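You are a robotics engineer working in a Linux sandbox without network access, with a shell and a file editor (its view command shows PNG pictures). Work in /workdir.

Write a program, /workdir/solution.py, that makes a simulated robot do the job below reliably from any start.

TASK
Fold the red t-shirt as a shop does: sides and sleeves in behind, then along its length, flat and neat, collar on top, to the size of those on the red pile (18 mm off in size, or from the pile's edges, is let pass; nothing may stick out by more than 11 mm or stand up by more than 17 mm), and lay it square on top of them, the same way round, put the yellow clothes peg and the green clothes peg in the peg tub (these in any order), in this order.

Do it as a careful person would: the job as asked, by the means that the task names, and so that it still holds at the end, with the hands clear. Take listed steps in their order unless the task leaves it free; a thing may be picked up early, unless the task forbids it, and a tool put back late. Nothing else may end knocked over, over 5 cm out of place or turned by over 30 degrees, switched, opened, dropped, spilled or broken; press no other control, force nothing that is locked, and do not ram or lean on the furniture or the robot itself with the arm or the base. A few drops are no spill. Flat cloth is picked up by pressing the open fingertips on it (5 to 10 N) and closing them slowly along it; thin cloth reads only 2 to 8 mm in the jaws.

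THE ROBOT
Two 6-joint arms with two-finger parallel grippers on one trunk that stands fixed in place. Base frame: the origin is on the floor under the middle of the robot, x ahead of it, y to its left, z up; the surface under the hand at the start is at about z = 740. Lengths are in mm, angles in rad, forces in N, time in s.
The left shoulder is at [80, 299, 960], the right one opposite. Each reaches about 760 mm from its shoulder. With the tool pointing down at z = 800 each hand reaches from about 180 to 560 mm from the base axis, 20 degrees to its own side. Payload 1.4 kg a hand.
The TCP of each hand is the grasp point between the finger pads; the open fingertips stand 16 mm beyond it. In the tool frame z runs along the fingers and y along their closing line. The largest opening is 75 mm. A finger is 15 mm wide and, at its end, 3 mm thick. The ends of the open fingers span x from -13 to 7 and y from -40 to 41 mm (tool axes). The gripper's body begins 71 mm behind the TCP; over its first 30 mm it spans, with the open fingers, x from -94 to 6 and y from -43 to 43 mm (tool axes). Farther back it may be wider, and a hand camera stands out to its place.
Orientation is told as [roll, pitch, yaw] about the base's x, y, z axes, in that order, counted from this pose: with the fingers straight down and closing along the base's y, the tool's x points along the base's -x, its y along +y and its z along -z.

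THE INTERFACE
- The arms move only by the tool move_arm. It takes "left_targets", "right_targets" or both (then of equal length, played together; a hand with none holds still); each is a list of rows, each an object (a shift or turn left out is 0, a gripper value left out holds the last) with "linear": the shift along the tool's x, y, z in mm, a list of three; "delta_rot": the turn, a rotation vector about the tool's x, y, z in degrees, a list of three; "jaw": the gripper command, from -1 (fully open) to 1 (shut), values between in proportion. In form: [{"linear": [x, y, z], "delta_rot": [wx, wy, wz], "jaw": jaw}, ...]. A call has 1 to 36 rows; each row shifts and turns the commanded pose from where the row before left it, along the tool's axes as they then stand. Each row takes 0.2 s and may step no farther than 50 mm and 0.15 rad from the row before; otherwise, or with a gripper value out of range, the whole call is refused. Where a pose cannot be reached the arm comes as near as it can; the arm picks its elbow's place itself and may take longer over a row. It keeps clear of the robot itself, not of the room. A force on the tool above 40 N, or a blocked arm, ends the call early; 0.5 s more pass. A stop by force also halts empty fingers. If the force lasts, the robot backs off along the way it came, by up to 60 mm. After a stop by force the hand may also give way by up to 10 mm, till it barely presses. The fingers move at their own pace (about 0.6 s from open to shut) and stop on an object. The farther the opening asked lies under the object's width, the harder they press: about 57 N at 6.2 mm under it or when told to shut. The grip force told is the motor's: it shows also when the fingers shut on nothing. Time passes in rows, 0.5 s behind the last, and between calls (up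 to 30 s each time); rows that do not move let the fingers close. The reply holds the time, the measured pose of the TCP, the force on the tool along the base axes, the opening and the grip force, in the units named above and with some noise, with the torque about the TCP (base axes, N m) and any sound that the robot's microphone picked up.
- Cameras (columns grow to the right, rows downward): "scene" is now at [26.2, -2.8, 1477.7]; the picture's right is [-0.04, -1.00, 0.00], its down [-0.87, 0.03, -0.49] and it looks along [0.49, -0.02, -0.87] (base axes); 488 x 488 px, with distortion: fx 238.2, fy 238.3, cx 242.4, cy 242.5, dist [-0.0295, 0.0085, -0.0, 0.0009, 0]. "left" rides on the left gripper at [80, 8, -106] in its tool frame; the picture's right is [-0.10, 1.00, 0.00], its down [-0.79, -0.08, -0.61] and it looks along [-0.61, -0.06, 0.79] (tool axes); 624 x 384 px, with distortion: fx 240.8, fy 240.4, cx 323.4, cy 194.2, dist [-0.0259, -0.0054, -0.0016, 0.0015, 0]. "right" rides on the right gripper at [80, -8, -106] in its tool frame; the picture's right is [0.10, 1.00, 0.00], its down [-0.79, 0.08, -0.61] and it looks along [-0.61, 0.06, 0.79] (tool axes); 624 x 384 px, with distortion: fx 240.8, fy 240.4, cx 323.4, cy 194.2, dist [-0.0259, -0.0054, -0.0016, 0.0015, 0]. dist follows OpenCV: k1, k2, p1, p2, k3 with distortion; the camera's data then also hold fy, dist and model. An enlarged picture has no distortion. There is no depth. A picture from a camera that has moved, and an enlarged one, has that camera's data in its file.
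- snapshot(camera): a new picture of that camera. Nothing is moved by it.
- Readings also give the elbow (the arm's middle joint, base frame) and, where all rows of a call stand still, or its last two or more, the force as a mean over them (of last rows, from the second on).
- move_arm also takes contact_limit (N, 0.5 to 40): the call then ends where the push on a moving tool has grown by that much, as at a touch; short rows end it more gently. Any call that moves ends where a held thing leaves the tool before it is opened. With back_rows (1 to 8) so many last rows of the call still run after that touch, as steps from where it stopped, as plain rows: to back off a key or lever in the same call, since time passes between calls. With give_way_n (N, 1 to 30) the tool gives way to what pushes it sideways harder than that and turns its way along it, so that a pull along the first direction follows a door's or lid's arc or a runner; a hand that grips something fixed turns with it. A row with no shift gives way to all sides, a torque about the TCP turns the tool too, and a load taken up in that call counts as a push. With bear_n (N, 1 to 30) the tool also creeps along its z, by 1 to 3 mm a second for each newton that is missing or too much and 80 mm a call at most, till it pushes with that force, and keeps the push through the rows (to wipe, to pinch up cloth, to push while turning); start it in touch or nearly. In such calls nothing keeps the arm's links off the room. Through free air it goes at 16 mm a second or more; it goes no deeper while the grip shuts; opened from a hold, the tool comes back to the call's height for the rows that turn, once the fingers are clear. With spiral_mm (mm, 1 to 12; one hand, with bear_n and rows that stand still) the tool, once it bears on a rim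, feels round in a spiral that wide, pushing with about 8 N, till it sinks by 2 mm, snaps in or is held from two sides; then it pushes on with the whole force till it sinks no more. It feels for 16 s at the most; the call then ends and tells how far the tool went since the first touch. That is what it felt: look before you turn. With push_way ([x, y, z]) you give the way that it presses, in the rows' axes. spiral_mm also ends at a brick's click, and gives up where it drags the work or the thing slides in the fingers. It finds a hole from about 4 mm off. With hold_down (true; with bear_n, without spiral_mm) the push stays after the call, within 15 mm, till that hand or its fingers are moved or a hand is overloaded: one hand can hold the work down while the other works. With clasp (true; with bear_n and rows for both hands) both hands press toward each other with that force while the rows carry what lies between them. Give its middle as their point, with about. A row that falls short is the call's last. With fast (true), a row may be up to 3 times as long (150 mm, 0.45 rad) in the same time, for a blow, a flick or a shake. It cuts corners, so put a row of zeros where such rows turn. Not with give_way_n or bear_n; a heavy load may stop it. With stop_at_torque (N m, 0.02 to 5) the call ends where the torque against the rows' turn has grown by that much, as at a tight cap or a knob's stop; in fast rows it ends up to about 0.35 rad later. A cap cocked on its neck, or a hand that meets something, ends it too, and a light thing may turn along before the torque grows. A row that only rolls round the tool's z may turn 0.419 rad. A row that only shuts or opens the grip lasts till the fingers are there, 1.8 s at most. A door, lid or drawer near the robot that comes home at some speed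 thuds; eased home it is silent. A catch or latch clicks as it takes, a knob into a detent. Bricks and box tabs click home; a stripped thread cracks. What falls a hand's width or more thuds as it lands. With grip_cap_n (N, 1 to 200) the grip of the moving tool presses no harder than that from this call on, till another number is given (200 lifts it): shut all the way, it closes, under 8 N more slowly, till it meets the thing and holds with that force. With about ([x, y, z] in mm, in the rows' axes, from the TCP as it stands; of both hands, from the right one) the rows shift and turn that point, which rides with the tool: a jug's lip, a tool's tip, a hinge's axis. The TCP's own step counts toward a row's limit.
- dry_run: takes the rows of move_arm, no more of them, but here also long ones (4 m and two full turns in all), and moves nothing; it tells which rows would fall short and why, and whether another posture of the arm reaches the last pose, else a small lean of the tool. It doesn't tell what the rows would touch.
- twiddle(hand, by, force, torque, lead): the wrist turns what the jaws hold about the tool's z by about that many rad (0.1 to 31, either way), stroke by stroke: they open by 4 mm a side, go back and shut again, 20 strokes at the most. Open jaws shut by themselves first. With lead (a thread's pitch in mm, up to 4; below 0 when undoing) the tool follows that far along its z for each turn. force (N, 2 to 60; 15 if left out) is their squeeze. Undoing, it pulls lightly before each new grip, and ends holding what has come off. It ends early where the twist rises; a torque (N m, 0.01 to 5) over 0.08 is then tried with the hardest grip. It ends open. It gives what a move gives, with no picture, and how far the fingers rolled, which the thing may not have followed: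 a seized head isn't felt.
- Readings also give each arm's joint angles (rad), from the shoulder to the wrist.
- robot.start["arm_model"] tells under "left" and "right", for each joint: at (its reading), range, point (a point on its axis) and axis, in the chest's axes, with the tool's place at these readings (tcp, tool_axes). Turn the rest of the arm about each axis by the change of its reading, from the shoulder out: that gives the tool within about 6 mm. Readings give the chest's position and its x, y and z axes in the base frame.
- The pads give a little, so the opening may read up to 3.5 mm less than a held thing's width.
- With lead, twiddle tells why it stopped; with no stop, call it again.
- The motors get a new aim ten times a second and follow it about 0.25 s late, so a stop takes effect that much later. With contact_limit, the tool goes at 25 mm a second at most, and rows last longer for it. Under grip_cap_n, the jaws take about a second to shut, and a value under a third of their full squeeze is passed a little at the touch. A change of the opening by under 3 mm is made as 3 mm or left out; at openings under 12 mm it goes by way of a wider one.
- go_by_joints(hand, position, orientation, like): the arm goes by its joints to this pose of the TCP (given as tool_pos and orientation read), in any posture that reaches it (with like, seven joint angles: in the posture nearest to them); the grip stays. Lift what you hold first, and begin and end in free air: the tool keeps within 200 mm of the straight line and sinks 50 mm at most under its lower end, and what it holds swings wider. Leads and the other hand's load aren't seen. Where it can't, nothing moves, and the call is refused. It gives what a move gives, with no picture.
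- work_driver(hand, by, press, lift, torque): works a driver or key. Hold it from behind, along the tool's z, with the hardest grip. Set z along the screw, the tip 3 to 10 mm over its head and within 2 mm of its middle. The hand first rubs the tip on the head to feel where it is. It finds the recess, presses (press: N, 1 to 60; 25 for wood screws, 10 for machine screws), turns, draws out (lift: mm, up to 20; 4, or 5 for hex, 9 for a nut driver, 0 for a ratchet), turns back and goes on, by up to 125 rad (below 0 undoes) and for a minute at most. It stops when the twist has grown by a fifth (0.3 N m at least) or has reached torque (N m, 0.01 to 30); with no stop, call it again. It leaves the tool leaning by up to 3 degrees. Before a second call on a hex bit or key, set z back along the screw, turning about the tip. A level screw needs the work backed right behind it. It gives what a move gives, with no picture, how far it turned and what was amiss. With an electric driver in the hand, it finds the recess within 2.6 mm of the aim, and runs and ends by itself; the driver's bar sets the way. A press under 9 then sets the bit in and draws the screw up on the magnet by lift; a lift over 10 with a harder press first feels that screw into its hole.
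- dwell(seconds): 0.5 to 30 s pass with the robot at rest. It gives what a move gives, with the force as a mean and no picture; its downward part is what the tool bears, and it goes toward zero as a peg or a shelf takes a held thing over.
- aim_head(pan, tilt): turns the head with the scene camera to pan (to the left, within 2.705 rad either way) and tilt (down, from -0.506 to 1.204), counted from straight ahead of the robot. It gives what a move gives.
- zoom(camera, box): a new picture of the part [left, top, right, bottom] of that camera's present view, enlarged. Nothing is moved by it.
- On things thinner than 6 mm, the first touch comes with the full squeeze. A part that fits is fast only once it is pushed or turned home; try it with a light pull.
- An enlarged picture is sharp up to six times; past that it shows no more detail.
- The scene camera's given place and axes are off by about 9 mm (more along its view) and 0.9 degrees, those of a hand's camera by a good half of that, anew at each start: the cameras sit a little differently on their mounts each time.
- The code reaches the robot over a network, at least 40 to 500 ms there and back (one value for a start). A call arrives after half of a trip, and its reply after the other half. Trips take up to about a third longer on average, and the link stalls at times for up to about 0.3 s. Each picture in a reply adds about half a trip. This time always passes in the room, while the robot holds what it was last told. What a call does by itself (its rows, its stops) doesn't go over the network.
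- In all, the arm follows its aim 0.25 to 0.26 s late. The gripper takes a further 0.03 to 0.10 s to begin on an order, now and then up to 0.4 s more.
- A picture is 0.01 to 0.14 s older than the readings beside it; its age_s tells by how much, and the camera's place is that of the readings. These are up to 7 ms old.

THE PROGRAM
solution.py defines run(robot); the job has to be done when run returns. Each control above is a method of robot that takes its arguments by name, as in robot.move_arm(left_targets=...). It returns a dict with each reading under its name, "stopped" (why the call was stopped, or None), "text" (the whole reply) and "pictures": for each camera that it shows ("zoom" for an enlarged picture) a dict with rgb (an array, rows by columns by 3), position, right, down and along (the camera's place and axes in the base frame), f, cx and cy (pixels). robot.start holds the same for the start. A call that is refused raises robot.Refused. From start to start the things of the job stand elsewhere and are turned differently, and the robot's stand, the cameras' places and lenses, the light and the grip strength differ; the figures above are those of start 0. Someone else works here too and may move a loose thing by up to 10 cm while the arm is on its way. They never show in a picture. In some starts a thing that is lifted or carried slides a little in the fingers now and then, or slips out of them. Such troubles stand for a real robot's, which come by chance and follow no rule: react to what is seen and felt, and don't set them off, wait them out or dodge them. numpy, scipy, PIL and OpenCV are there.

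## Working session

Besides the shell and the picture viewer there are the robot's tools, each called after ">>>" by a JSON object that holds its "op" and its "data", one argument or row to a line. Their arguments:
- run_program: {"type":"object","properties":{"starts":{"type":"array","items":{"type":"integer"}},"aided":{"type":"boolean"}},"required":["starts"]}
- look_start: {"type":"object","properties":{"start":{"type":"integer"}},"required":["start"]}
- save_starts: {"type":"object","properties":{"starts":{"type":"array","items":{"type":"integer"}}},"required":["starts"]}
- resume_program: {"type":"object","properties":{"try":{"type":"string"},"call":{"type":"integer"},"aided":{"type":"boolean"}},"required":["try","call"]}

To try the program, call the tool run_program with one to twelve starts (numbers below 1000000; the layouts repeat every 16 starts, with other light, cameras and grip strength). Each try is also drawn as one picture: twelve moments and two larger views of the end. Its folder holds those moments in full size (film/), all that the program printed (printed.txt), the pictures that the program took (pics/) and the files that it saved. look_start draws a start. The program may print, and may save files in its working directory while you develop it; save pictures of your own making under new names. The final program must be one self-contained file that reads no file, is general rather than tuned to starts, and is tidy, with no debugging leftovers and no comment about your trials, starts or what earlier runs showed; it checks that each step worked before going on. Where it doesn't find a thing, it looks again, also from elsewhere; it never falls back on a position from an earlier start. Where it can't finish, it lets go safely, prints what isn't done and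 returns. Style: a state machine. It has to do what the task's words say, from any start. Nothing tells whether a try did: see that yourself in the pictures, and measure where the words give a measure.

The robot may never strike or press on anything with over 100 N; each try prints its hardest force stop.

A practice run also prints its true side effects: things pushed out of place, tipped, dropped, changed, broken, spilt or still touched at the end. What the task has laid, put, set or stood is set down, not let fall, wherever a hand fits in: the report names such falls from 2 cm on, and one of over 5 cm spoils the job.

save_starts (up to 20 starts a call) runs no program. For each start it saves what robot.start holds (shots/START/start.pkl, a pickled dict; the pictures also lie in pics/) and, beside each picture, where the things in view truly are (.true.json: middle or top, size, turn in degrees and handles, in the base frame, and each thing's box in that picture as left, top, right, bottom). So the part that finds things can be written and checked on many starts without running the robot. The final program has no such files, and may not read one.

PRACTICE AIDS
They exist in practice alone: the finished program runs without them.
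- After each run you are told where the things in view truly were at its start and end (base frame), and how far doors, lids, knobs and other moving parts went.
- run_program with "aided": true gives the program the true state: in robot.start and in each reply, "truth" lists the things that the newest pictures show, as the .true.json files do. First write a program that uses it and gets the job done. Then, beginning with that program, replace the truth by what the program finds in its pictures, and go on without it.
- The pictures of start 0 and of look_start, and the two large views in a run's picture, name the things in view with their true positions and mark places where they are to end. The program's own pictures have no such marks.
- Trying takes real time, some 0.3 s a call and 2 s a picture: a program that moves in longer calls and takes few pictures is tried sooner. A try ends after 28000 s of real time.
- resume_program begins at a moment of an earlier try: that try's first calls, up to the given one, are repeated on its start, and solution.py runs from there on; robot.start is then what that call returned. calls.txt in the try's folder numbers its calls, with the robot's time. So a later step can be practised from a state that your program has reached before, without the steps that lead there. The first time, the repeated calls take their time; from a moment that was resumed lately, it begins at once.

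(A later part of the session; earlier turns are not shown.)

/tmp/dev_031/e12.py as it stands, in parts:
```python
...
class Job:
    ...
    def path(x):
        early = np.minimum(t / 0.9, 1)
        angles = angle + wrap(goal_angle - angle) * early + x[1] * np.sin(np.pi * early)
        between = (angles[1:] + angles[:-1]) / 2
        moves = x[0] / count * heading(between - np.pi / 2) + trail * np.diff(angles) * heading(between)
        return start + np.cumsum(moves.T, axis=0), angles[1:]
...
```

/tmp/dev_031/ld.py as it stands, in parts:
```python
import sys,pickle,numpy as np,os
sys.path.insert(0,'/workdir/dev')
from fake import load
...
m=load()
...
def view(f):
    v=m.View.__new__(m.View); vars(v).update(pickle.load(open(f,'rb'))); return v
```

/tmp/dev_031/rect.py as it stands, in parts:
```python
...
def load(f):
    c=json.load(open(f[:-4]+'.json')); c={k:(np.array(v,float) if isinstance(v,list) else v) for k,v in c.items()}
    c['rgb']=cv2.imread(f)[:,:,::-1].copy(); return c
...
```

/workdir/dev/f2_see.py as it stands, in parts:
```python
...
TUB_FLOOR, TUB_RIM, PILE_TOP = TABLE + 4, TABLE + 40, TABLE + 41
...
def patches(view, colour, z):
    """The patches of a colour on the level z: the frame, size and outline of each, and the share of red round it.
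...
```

View /tmp/onpile.png

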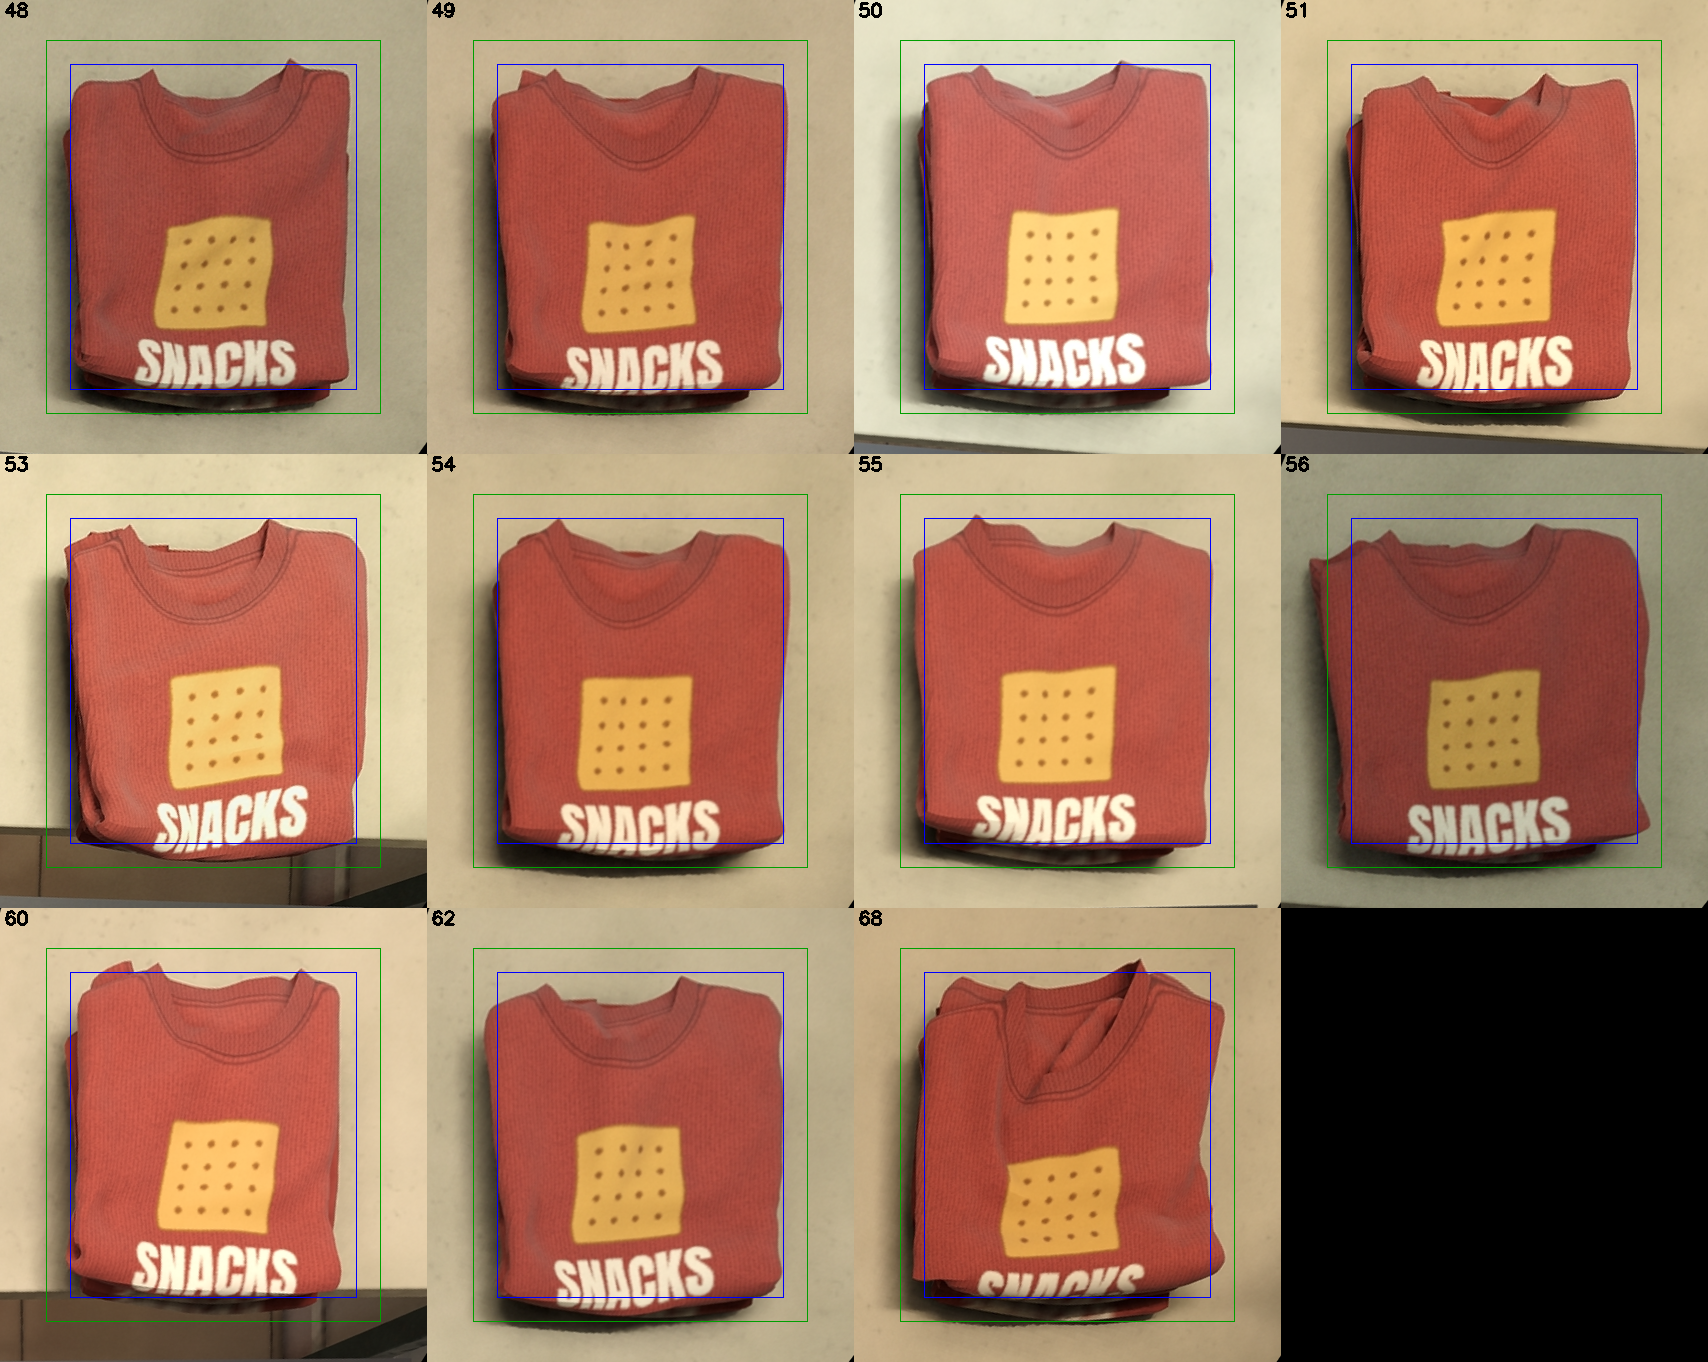

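View /tmp/sides.png

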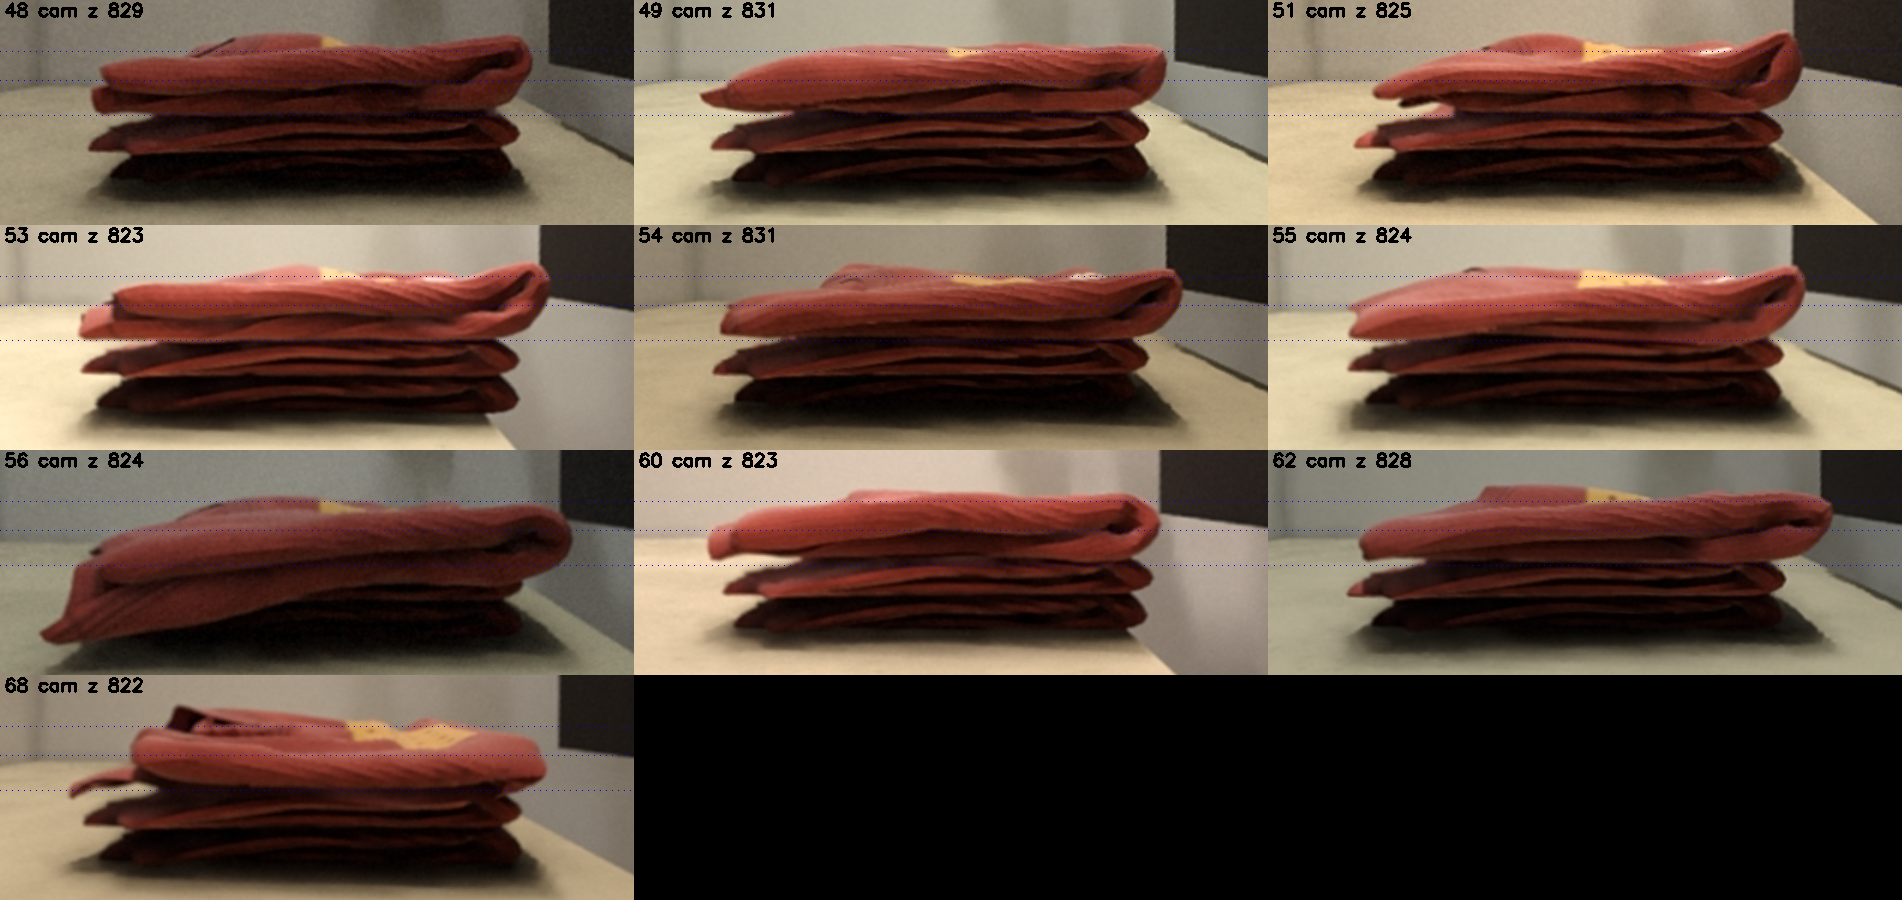

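View /tmp/strips.png

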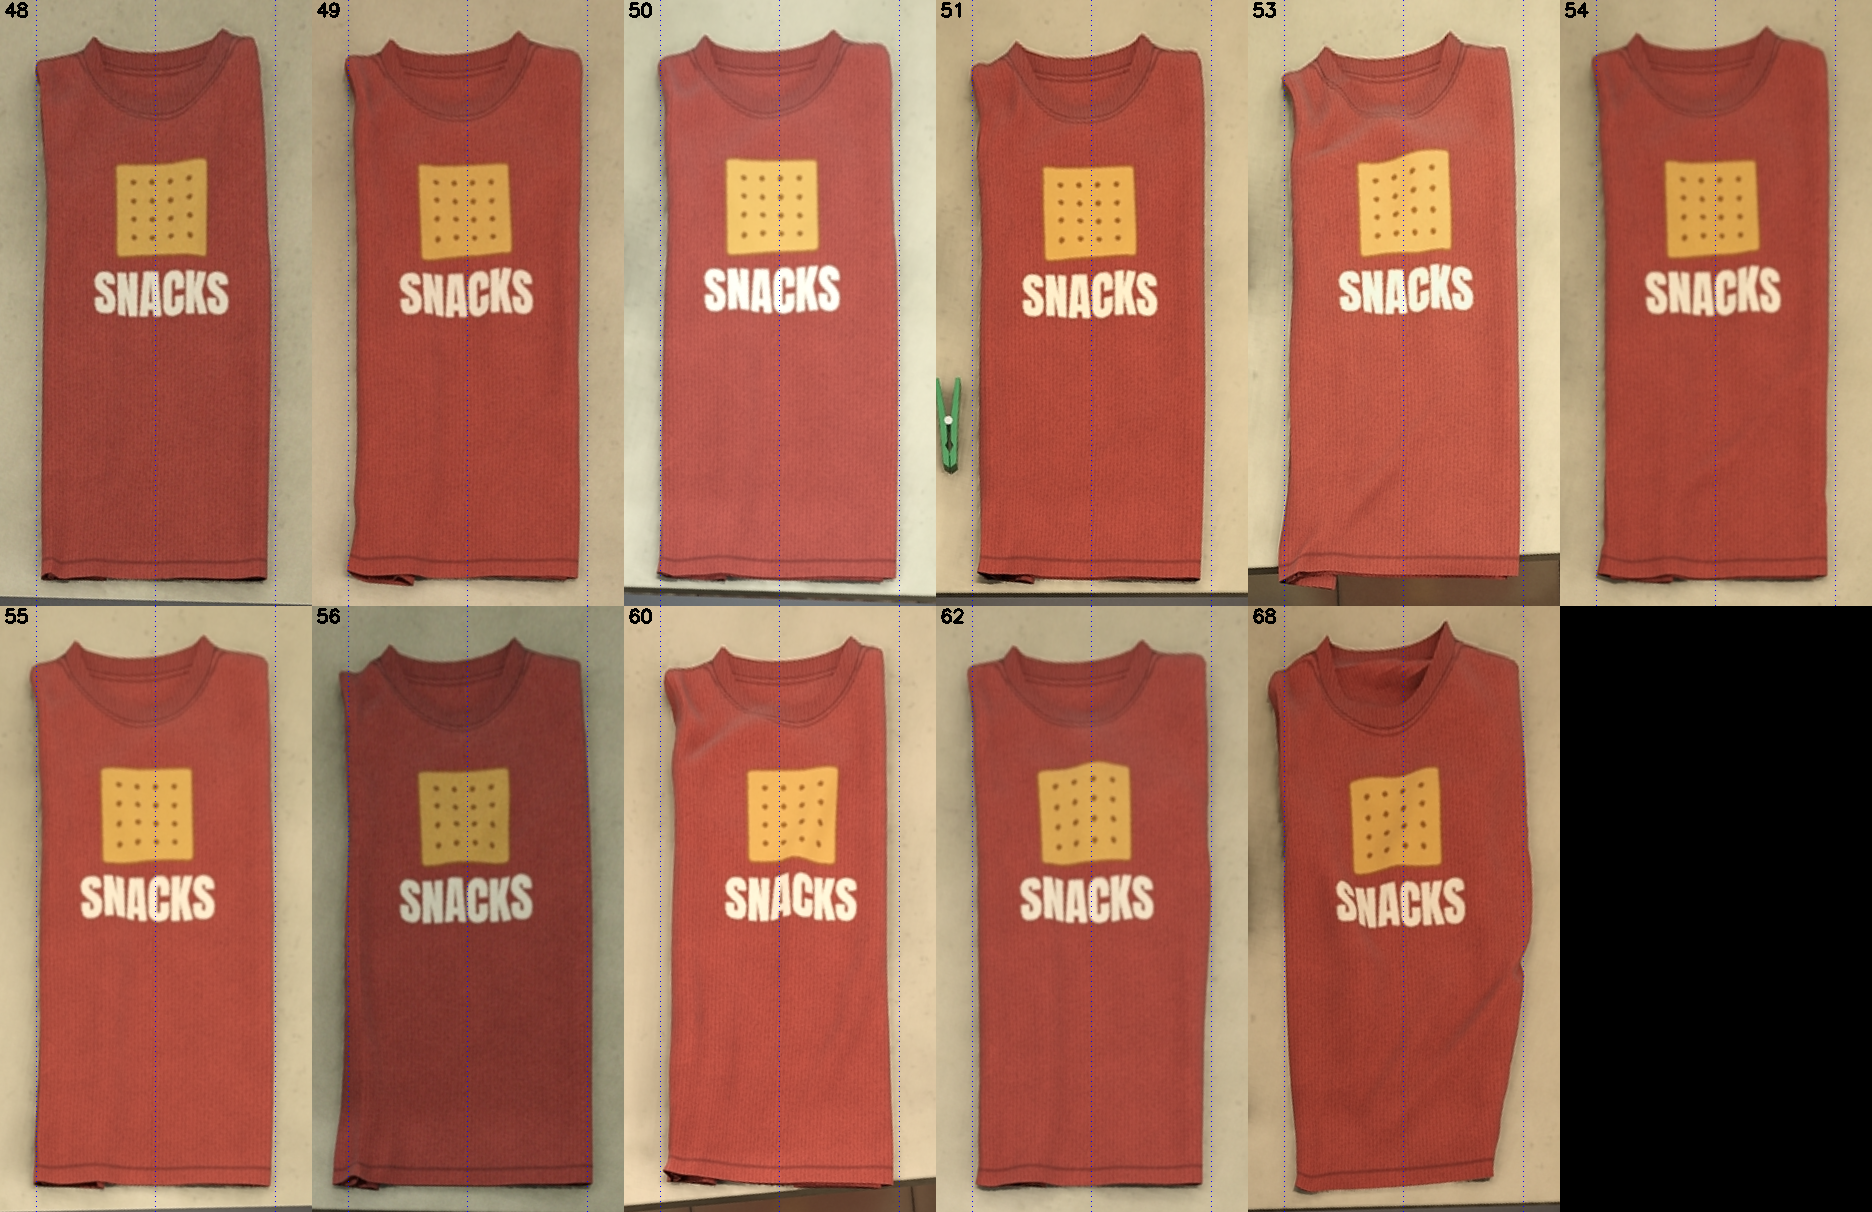

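```bash
cd /workdir; grep -n -v "^  #.*\(snapshot\|zoom\)" runs/033_start57/log.txt | sed -n '/===== take_shirt/,$p' | cut -c1-260 | head -120
```

```text
75:===== take_shirt 91 93.3 wall 2907
76:  #93 t=96.2 move_arm 7  l:w74.9 F[0.8, -0.7, -0.3] r:w74.9 F[0.4, -1.0, -0.5]  
78:shirt again [0.2 0.2] -0.06187620301309031 1.0
79:  #96 t=100.4 move_arm 10  l:w38.1 F[0.8, -0.1, -0.8]  
80:pinch left [205.3   5.2 745.9] [ -7.7 -28.6]
81:  #98 t=104.4 move_arm 16  l:w5.2 F[0.3, 0.1, 9.3]  
82:closed left [-1.3 -0.4  1.9] 5.2 [0.3 0.1 9.3]
83:  #100 t=106.1 move_arm 5  l:w2.8 F[-1.5, 1.9, 0.0]  
84:  #102 t=109.1 move_arm 11  l:w2.8 F[0.4, 0.1, -0.4]  
85:  #104 t=111.2 move_arm 7  l:w2.8 F[0.4, 0.5, -0.4]  
86:  #106 t=116.1 move_arm 20  r:w74.9 F[-0.6, -1.4, -0.6]  
88:upper [215.    5.2 882.5] [585.5  30.3] [602.3  38.6] 7.011252245701415 1.0
89:  #109 t=117.8 move_arm 4  l:w2.8 F[1.3, -1.2, -0.1]  
90:  #111 t=119.2 move_arm 3  r:w74.9 F[-3.0, -2.0, -0.9]  
92:upper [215.    5.2 918.1] [582.4  36.1] [576.9  51.8] 9.510052982988993 1.0
93:  #114 t=121.8 move_arm 8  r:w38.1 F[-0.3, 0.5, -1.6]  
94:pinch right [576.9  51.8 746.5] [26.8 34.4]
95:  #116 t=125.8 move_arm 16  r:w2.4 F[-2.0, -1.0, 6.1]  
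96:closed right [-2.9 -3.5 -2.9] 2.4 [-2.  -1.   6.1]
97:  #118 t=127.7 move_arm 6  r:w2.4 F[-1.1, -0.1, 0.4]  
98:===== fold_sides 118 127.7 wall 3298
99:  #120 t=132.4 move_arm 19  l:w2.8 F[2.3, -0.6, 0.4] r:w2.4 F[0.4, 0.8, 0.8]  
100:left at [ 225.2   25.1 1136.4] err [ 5.7 -1.  -4.1] w 2.8 tool z [  2.2 -63.7 -77.1]
101:right at [ 658.5   29.6 1158.5] err [ -2.8   3.6 -13. ] w 2.4 tool z [ 90.1  39.8 -17.4]
102:  #122 t=136.2 move_arm 14  l:w2.8 F[0.7, 0.7, -1.9] r:w2.4 F[-6.6, -1.5, -1.7]  
103:left at [ 223.6 -199.8  940.4] err [  4.6   4.1 -12.7] w 2.8 tool z [ -7.9 -78.9 -60.9]
104:right at [ 656.7 -204.6  947.6] err [-5.2 -0.6 -5.4] w 2.4 tool z [ 61.    9.7 -78.7]
105:  #124 t=140.1 move_arm 15  l:w2.4 F[0.1, -1.2, 1.4] r:w2.4 F[-6.6, -3.6, 1.4]  
106:left at [225.    3.5 756.1] err [ 1.5 -6.5  3. ] w 2.4 tool z [-38.4 -30.  -87.3]
107:right at [657.7  11.1 756.2] err [0.4 1.1 3.1] w 2.4 tool z [ 72.6   8.6 -68.2]
109:CYCLE 0 A [[5, 56, 742], [19, -53, 742], [394, 79, 741], [401, -43, 750]] [484, 10, 742]
110:  #127 t=145.5 move_arm 22  l:w2.4 F[1.6, -0.3, -1.7] r:w2.4 F[-4.4, -1.7, -2.4]  
111:left at [ 224.9   26.6 1132.8] err [ 5.4  0.6 -7.7] w 2.4 tool z [-30.3 -76.4 -57. ]
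112:right at [ 659.9   30.1 1154.4] err [ -1.3   4.1 -17.1] w 2.4 tool z [ 90.   39.5 -18.4]
113:  #128 t=145.5 dry_run 21    left hand would fall short: row 16 (row 16: the arm would meet the other arm; short by 8.0 mm and 0.0 rad; another posture of the arm reaches the last pose)
114:TROUBLE fold_sides left hand would fall short: row 16 (row 16: the arm would meet the other arm; short by 8.0 mm and 0.0 rad; another posture of the arm reaches the last pose)
115:lution.py", line 965, in carry
116:    body.follow(paths)
117:    ~~~~~~~~~~~^^^^^^^
118:  File "solution.py", line 383, in follow
119:    return self.run(tracks, widths, **options)
120:           ~~~~~~~~^^^^^^^^^^^^^^^^^^^^^^^^^^^
121:  File "solution.py", line 375, in run
122:    reply = self.send(commands, {s: list(w) + [w[-1]] * 2 for s, w in (widths or {}).items()}, **options)
123:  File "solution.py", line 352, in send
124:    raise Barred(verdict)
125:<run_path>.Barred: left hand would fall short: row 16 (row 16: the arm would meet the other arm; short by 8.0 mm and 0.0 rad; another posture of the arm reaches the last pose)
126:
128:  #130 t=147.2 dwell  {'seconds': 0.6} l:w2.4 F[0.8, 0.6, -1.1] r:w2.4 F[-4.0, -1.2, -1.6]  
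129:  #132 t=151.8 move_arm 20  l:w2.4 F[4.0, -0.7, -0.2] r:w2.4 F[-0.9, -0.2, 2.6] stopped in row 20 (right hand): the force on the tool passed its limit at 40 N (the readings are from after the stop); the commanded pose is now the measured one stops so far: 
130:  #133 t=153.0 move_arm 1 {'grip_cap_n': 200} l:w44.4 F[2.5, -2.1, 1.3] r:w45.5 F[0.3, 0.3, 1.6]  stops so far: 1, the hardest at 40 N
131:  #135 t=155.4 move_arm 8  l:w44.4 F[0.1, -0.9, 0.4] r:w45.5 F[2.3, 1.1, -1.0]  stops so far: 1, the hardest at 40 N
132:  #137 t=158.5 move_arm 12  l:w44.4 F[1.4, -0.4, 0.5]  stops so far: 1, the hardest at 40 N
133:  #139 t=165.1 move_arm 29  r:w45.5 F[0.4, -1.3, 0.3]  stops so far: 1, the hardest at 40 N
134:===== put_pegs 139 165.1 wall 3797
135:  #141 t=166.4 move_arm 3  l:w44.4 F[-0.6, -0.1, -1.2] r:w45.5 F[-0.2, 0.6, -0.3]  stops so far: 1, the hardest at 40 N
137:seen v07_tub scene None 
138:  #144 t=168.8 move_arm 7  l:w44.4 F[-2.2, 1.0, -2.5]  stops so far: 1, the hardest at 40 N
140:seen v08_tub hand [427.  299.2] 91.0 ERR [-3.5  3.8] -0.2
142:seen v09_green_peg scene [255.1 250.8] 27.4 ERR [3.9 3.5] 0.2
144:seen v10_yellow_peg scene [208.6 347.3] 67.9 ERR [-3.1  1.4] -0.3
145:  #149 t=172.6 move_arm 11  l:w47.6 F[-0.6, 0.1, -0.8]  stops so far: 1, the hardest at 40 N
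147:seen v11_green_peg hand [258.6 254.3] 28.0 ERR [8.5 5. ] 0.7
148:peg pose [258.6 254.3 741.2] [ 28.  -11.5] [-17.5  -9.3 -98. ]
149:  #152 t=175.2 move_arm 8  l:w47.6 F[-1.3, -0.8, 0.7]  stops so far: 1, the hardest at 40 N
150:  #153 t=177.2 move_arm 1 {'grip_cap_n': 28.0} l:w17.1 F[-0.3, -0.5, 1.1]  stops so far: 1, the hardest at 40 N
151:      moved green clothes peg [264.0, 244.0, 748.0] [258.0, 256.0, 748.0] 24.0 2
152:  #155 t=178.9 move_arm 5  l:w17.1 F[1.4, 0.7, 0.5]  stops so far: 1, the hardest at 40 N
153:      moved green clothes peg [258.0, 256.0, 748.0] [269.0, 255.0, 804.0] 24.0 2
154:  #157 t=183.9 move_arm 21  l:w17.1 F[0.0, 0.2, -0.2]  stops so far: 1, the hardest at 40 N
155:      moved green clothes peg [269.0, 255.0, 804.0] [446.0, 288.0, 801.0] -92.0 2
156:left at [433.6 302.7 798.3] err [-10.4   3.3   0.2] w 17.1 tool z [ -2.9  22.  -97.5]
158:seen v12_tub hand [423.8 304. ] 90.0 ERR [-8.4  0.7] -1.2
159:  #160 t=186.2 move_arm 7  l:w17.1 F[-2.2, -0.2, 1.4]  stops so far: 1, the hardest at 40 N
160:      moved green clothes peg [446.0, 288.0, 801.0] [440.0, 291.0, 752.0] -94.0 2
161:left at [428.9 306.3 750.1] err [-11.9   2.4   2.8] w 17.1 tool z [ -2.5  22.1 -97.5]
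162:  #161 t=187.3 move_arm 1 {'grip_cap_n': 200} l:w30.1 F[-1.1, -0.2, 0.6]  stops so far: 1, the hardest at 40 N
163:  #163 t=189.2 move_arm 6  l:w30.1 F[1.0, 0.1, 1.2]  stops so far: 1, the hardest at 40 N
165:seen v13_green_peg hand [430.5 298.8] 87.3 ERR [-2.2  2.2] 0.0
166:  #166 t=196.0 move_arm 28  l:w48.3 F[-0.5, -0.3, -1.0]  stops so far: 1, the hardest at 40 N
168:seen v14_yellow_peg hand [211.4 353.8] 68.0 ERR [-10.1   1.5] -0.2
169:peg pose [211.4 353.8 742.9] [ 67.2 -37.7] [-36.9 -50.8 -77.8]
170:  #169 t=198.6 move_arm 8  l:w47.9 F[-0.5, -0.5, 4.5]  stops so far: 1, the hardest at 40 N
171:  #170 t=200.6 move_arm 1 {'grip_cap_n': 28.0} l:w21.7 F[0.0, -0.2, 0.6]  stops so far: 1, the hardest at 40 N
172:  #172 t=202.3 move_arm 5  l:w21.7 F[0.9, 0.7, -1.5]  stops so far: 1, the hardest at 40 N
173:      moved yellow clothes peg [216.0, 345.0, 748.0] [217.0, 346.0, 799.0] -115.0 1
174:  #174 t=204.7 move_arm 8  l:w21.3 F[0.1, 1.0, -0.2]  stops so far: 1, the hardest at 40 N
175:      moved yellow clothes peg [217.0, 346.0, 799.0] [412.0, 293.0, 792.0] -93.0 15
176:      moved green clothes peg [440.0, 291.0, 752.0] [468.0, 285.0, 752.0] -86.0 0
177:      moved peg tub [435.0, 290.0, 760.0] [467.0, 283.0, 760.0] -80.0 0
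178:left at [398.9 309.5 799.5] err [-7.8  5.5  1.5] w 21.3 tool z [ -2.8 -45.1 -89.2]
180:seen v15_tub hand [455.5 296.7] 100.8 ERR [-7.2  1.6] -0.4
181:  #177 t=211.5 move_arm 29  l:w21.3 F[1.7, -0.5, -0.2]  stops so far: 1, the hardest at 40 N
182:      moved yellow clothes peg [412.0, 293.0, 792.0] [471.0, 301.0, 792.0] 100.0 15
183:      moved green clothes peg [468.0, 285.0, 752.0] [513.0, 262.0, 752.0] -106.0 0
184:      moved peg tub [467.0, 283.0, 760.0] [512.0, 261.0, 760.0] -100.0 0
185:left at [461.4 304.4 798.5] err [-10.8   4.6   0.4] w 21.3 tool z [-11.9  49.2 -86.2]
187:seen v16_tub hand None 
189:seen v17_tub scene None 
190:  #181 t=215.3 move_arm 13  l:w21.3 F[-0.3, -0.3, -0.5]  stops so far: 1, the hardest at 40 N
191:      moved yellow clothes peg [471.0, 301.0, 792.0] [336.0, 174.0, 1007.0] 154.0 40
193:seen v18_tub hand [503.4 271.5] 80.5 ERR [-3.6  2. ] -0.7
194:  #184 t=220.2 move_arm 19  l:w21.3 F[3.0, 1.2, -1.3]  stops so far: 1, the hardest at 40 N
195:      moved yellow clothes peg [337.0, 174.0, 1007.0] [521.0, 256.0, 785.0] -102.0 15
196:left at [511.2 275.  792.7] err [-8.9  6.3 -5.4] w 21.3 tool z [-10.6 -44.1 -89.1]
198:seen v19_tub hand [502.6 272.1] 80.8 ERR [-4.   1.1] -0.5
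199:  #187 t=222.6 move_arm 7  l:w21.0 F[-3.9, -1.2, 4.3]  stops so far: 1, the hardest at 40 N
200:      moved yellow clothes peg [521.0, 256.0, 785.0] [519.0, 250.0, 768.0] -101.0 3
201:      moved green clothes peg [513.0, 262.0, 752.0] [512.0, 255.0, 752.0] -107.0 0
202:left at [510.2 270.4 767.3] err [-9.1  1.1 18.3] w 21.0 tool z [ -9.3 -47.3 -87.6]
203:  #188 t=223.6 move_arm 1 {'grip_cap_n': 200} l:w33.9 F[-3.7, -0.3, 2.9]  stops so far: 1, the hardest at 40 N
204:      moved yellow clothes peg [519.0, 250.0, 768.0] [526.0, 246.0, 764.0] -88.0 37
205:  #190 t=225.6 move_arm 6  l:w33.9 F[1.9, 1.2, 0.2]  stops so far: 1, the hardest at 40 N
206:      moved yellow clothes peg [526.0, 246.0, 764.0] [541.0, 241.0, 753.0] -101.0 90
208:seen v20_yellow_peg hand [532.6 256.6] 79.2 ERR [-8.  1.] -1.0
209:===== end 191 225.6 wall 3909
210:  #192 t=227.0 dwell  {'seconds': 0.6} l:w33.9 F[0.5, 0.2, 0.5] r:w45.5 F[-0.4, -0.1, -0.8]  stops so far: 1, the hardest at 40 N
211:  #193 t=228.0 move_arm 1 {'grip_cap_n': 200} l:w45.1 F[1.5, 0.6, 0.0] r:w45.5 F[-0.6, 0.8, 0.5]  stops so far: 1, the hardest at 40 N
212:  #195 t=229.9 move_arm 5  l:w45.1 F[-1.9, -0.3, 0.9] r:w45.5 F[0.9, 0.5, -0.2]  stops so far: 1, the hardest at 40 N
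213:  #197 t=234.2 move_arm 18  l:w45.1 F[-0.5, 0.2, -0.1]  stops so far: 1, the hardest at 40 N
```

```bash
cd /workdir; cat dev/ld.py; cat > /tmp/t50.py <<'E'
import sys; sys.path.insert(0,'/workdir/dev')
from ld import *
import glob
for d in sorted(glob.glob('/workdir/runs/03[123]_start*')):
    for f in glob.glob(d+'/v*_load.pkl'):
        v=object.__new__(View); vars(v).update(pickle.load(open(f,'rb')))
        print(d[-12:],[(fr.origin.round(),s.round(),round(r,2)) for fr,s,r,_ in patches(v,'yellow',PILE_TOP+16) if s[0]>30][:3])
E
python3 /tmp/t50.py
```

```text
import sys,pickle,numpy as np,os
sys.path.insert(0,'/workdir/dev')
from fake import load
os.makedirs('/tmp/f',exist_ok=True); os.chdir('/tmp/f')
m=load()
def state(run,s,step):
    st=pickle.load(open(f'/workdir/runs/{run}_start{s}/state_{step}.pkl','rb'))
    A={}
    for h in m.SIDES:
        a=object.__new__(m.Arm); vars(a).update(st['arms'][h]); A[h]=a
    return A,m.unpack(st['job'],None)
def view(f):
    v=m.View.__new__(m.View); vars(v).update(pickle.load(open(f,'rb'))); return vTraceback (most recent call last):
  File "/tmp/t50.py", line 6, in <module>
    v=object.__new__(View); vars(v).update(pickle.load(open(f,'rb')))
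                     ^^^^
NameError: name 'View' is not defined. Did you mean: 'view'?
```

```bash
cd /workdir; grep -l -i "slipped\|left the\|leaves" runs/0[23]*/log.txt | head; grep -h "TROUBLE" runs/0[3]*/log.txt | cut -c1-150 | sort | uniq -c; cat > /tmp/t50.py <<'E'
import sys; sys.path.insert(0,'/workdir/dev')
from ld import *
import glob
for d in sorted(glob.glob('/workdir/runs/03[123]_start*')):
    for f in glob.glob(d+'/v*_load.pkl'):
        v=view(f)
        print(d[-12:],[(fr.origin.round(),s.round(),round(r,2)) for fr,s,r,_ in m.patches(v,'yellow',m.PILE_TOP+16) if s[0]>30][:3])
E
python3 /tmp/t50.py; ls runs/032_start3*/ | head -50
```

```text
runs/023_start8/log.txt
runs/029_start17/log.txt
runs/031_start7/log.txt
runs/032_start43/log.txt
      1 TROUBLE check_shirt the shirt's front does not show on the pile
      1 TROUBLE fold_sides left hand would fall short: row 16 (row 16: the arm would meet the other arm; short by 8.0 mm and 0.0 rad; another posture of the a
      1 TROUBLE put_pegs stopped in row 16 (left hand): the held thing left the tool; the commanded pose is now the measured one
      1 TROUBLE put_pegs stopped in row 5 (left hand): the held thing left the tool; the commanded pose is now the measured one
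      1 TROUBLE put_pegs the yellow peg is not in the fingers
      4 TROUBLE put_pegs the yellow peg is out of reach
      1 TROUBLE return_pile the pile does not go back to its place
      2 TROUBLE survey the yellow peg is not to be seen
      2 TROUBLE take_shirt the left hand cannot get at the shirt
s/031_start0 [(array([ 320., -316.]), array([87., 86.]), np.float64(0.96))]
s/031_start1 [(array([ 320., -318.]), array([88., 84.]), np.float64(1.0))]
/031_start12 [(array([ 326., -328.]), array([83., 83.]), np.float64(0.93))]
/031_start15 [(array([ 318., -322.]), array([86., 86.]), np.float64(1.0))]
s/031_start2 [(array([ 313., -326.]), array([93., 74.]), np.float64(0.96))]
s/031_start3 [(array([ 326., -317.]), array([88., 84.]), np.float64(1.0))]
s/031_start5 [(array([ 328., -339.]), array([85., 75.]), np.float64(0.72))]
s/031_start6 [(array([ 311., -330.]), array([87., 87.]), np.float64(0.96))]
s/031_start7 [(array([ 327., -316.]), array([85., 84.]), np.float64(0.96))]
s/031_start8 [(array([ 330., -327.]), array([88., 84.]), np.float64(0.96))]
s/031_start9 [(array([ 316., -330.]), array([90., 86.]), np.float64(0.94))]
/032_start32 [(array([ 309., -331.]), array([92., 81.]), np.float64(0.96))]
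/032_start33 [(array([ 316., -336.]), array([87., 86.]), np.float64(0.89))]
/032_start34 [(array([ 317., -333.]), array([88., 82.]), np.float64(0.96))]
/032_start37 [(array([ 314., -364.]), array([86., 84.]), np.float64(0.89))]
/032_start38 [(array([ 289., -337.]), array([87., 81.]), np.float64(0.91))]
/032_start40 [(array([ 314., -331.]), array([86., 82.]), np.float64(0.98))]
/032_start43 [(array([ 309., -320.]), array([85., 83.]), np.float64(1.0))]
/032_start44 [(array([ 324., -333.]), array([90., 82.]), np.float64(0.96))]
/032_start45 [(array([ 317., -329.]), array([89., 86.]), np.float64(0.94))]
/032_start52 [(array([ 310., -363.]), array([90., 84.]), np.float64(1.0))]
/032_start58 [(array([ 314., -341.]), array([90., 84.]), np.float64(0.98))]
/033_start48 [(array([ 317., -320.]), array([88., 87.]), np.float64(0.94))]
/033_start49 [(array([ 316., -320.]), array([89., 86.]), np.float64(0.94))]
/033_start50 [(array([ 293., -350.]), array([38., 21.]), np.float64(0.57))]
/033_start51 [(array([ 317., -323.]), array([92., 87.]), np.float64(0.89))]
/033_start53 [(array([ 321., -368.]), array([91., 87.]), np.float64(0.91))]
/033_start54 [(array([ 306., -322.]), array([88., 86.]), np.float64(0.96))]
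/033_start55 [(array([ 316., -322.]), array([90., 88.]), np.float64(0.98))]
/033_start56 [(array([ 320., -326.]), array([91., 87.]), np.float64(0.96))]
/033_start60 [(array([ 327., -322.]), array([89., 84.]), np.float64(1.0))]
/033_start62 [(array([ 315., -313.]), array([92., 84.]), np.float64(0.87))]
/033_start68 [(array([ 302., -361.]), array([95., 78.]), np.float64(0.98))]
runs/032_start32/:
c2.jpg
c2.pkl
c3.jpg
c3.pkl
calls.txt
close.jpg
close.pkl
film
film.png
log.txt
pics
printed.txt
side1.jpg
side1.pkl
side2.jpg
side2.pkl
solution.py
state_calibrate.pkl
state_check_shirt.pkl
state_clear_lane.pkl
state_end.pkl
state_fetch_pile.pkl
state_fold_sides.pkl
state_lay_on_pile.pkl
state_put_pegs.pkl
state_return_pile.pkl
state_survey.pkl
state_take_middle.pkl
state_take_shirt.pkl
v01_spread_shirt.jpg
v01_spread_shirt.pkl
v02_pile.jpg
v02_pile.pkl
v03_tub.jpg
v03_tub.pkl
v04_tub.jpg
v04_tub.pkl
v05_green_peg.jpg
v05_green_peg.pkl
v06_yellow_peg.jpg
v06_yellow_peg.pkl
v07_strip.jpg
v07_strip.pkl
v08_pile.jpg
v08_pile.pkl
v09_pile.jpg
v09_pile.pkl
v10_pile.jpg
v10_pile.pkl
```

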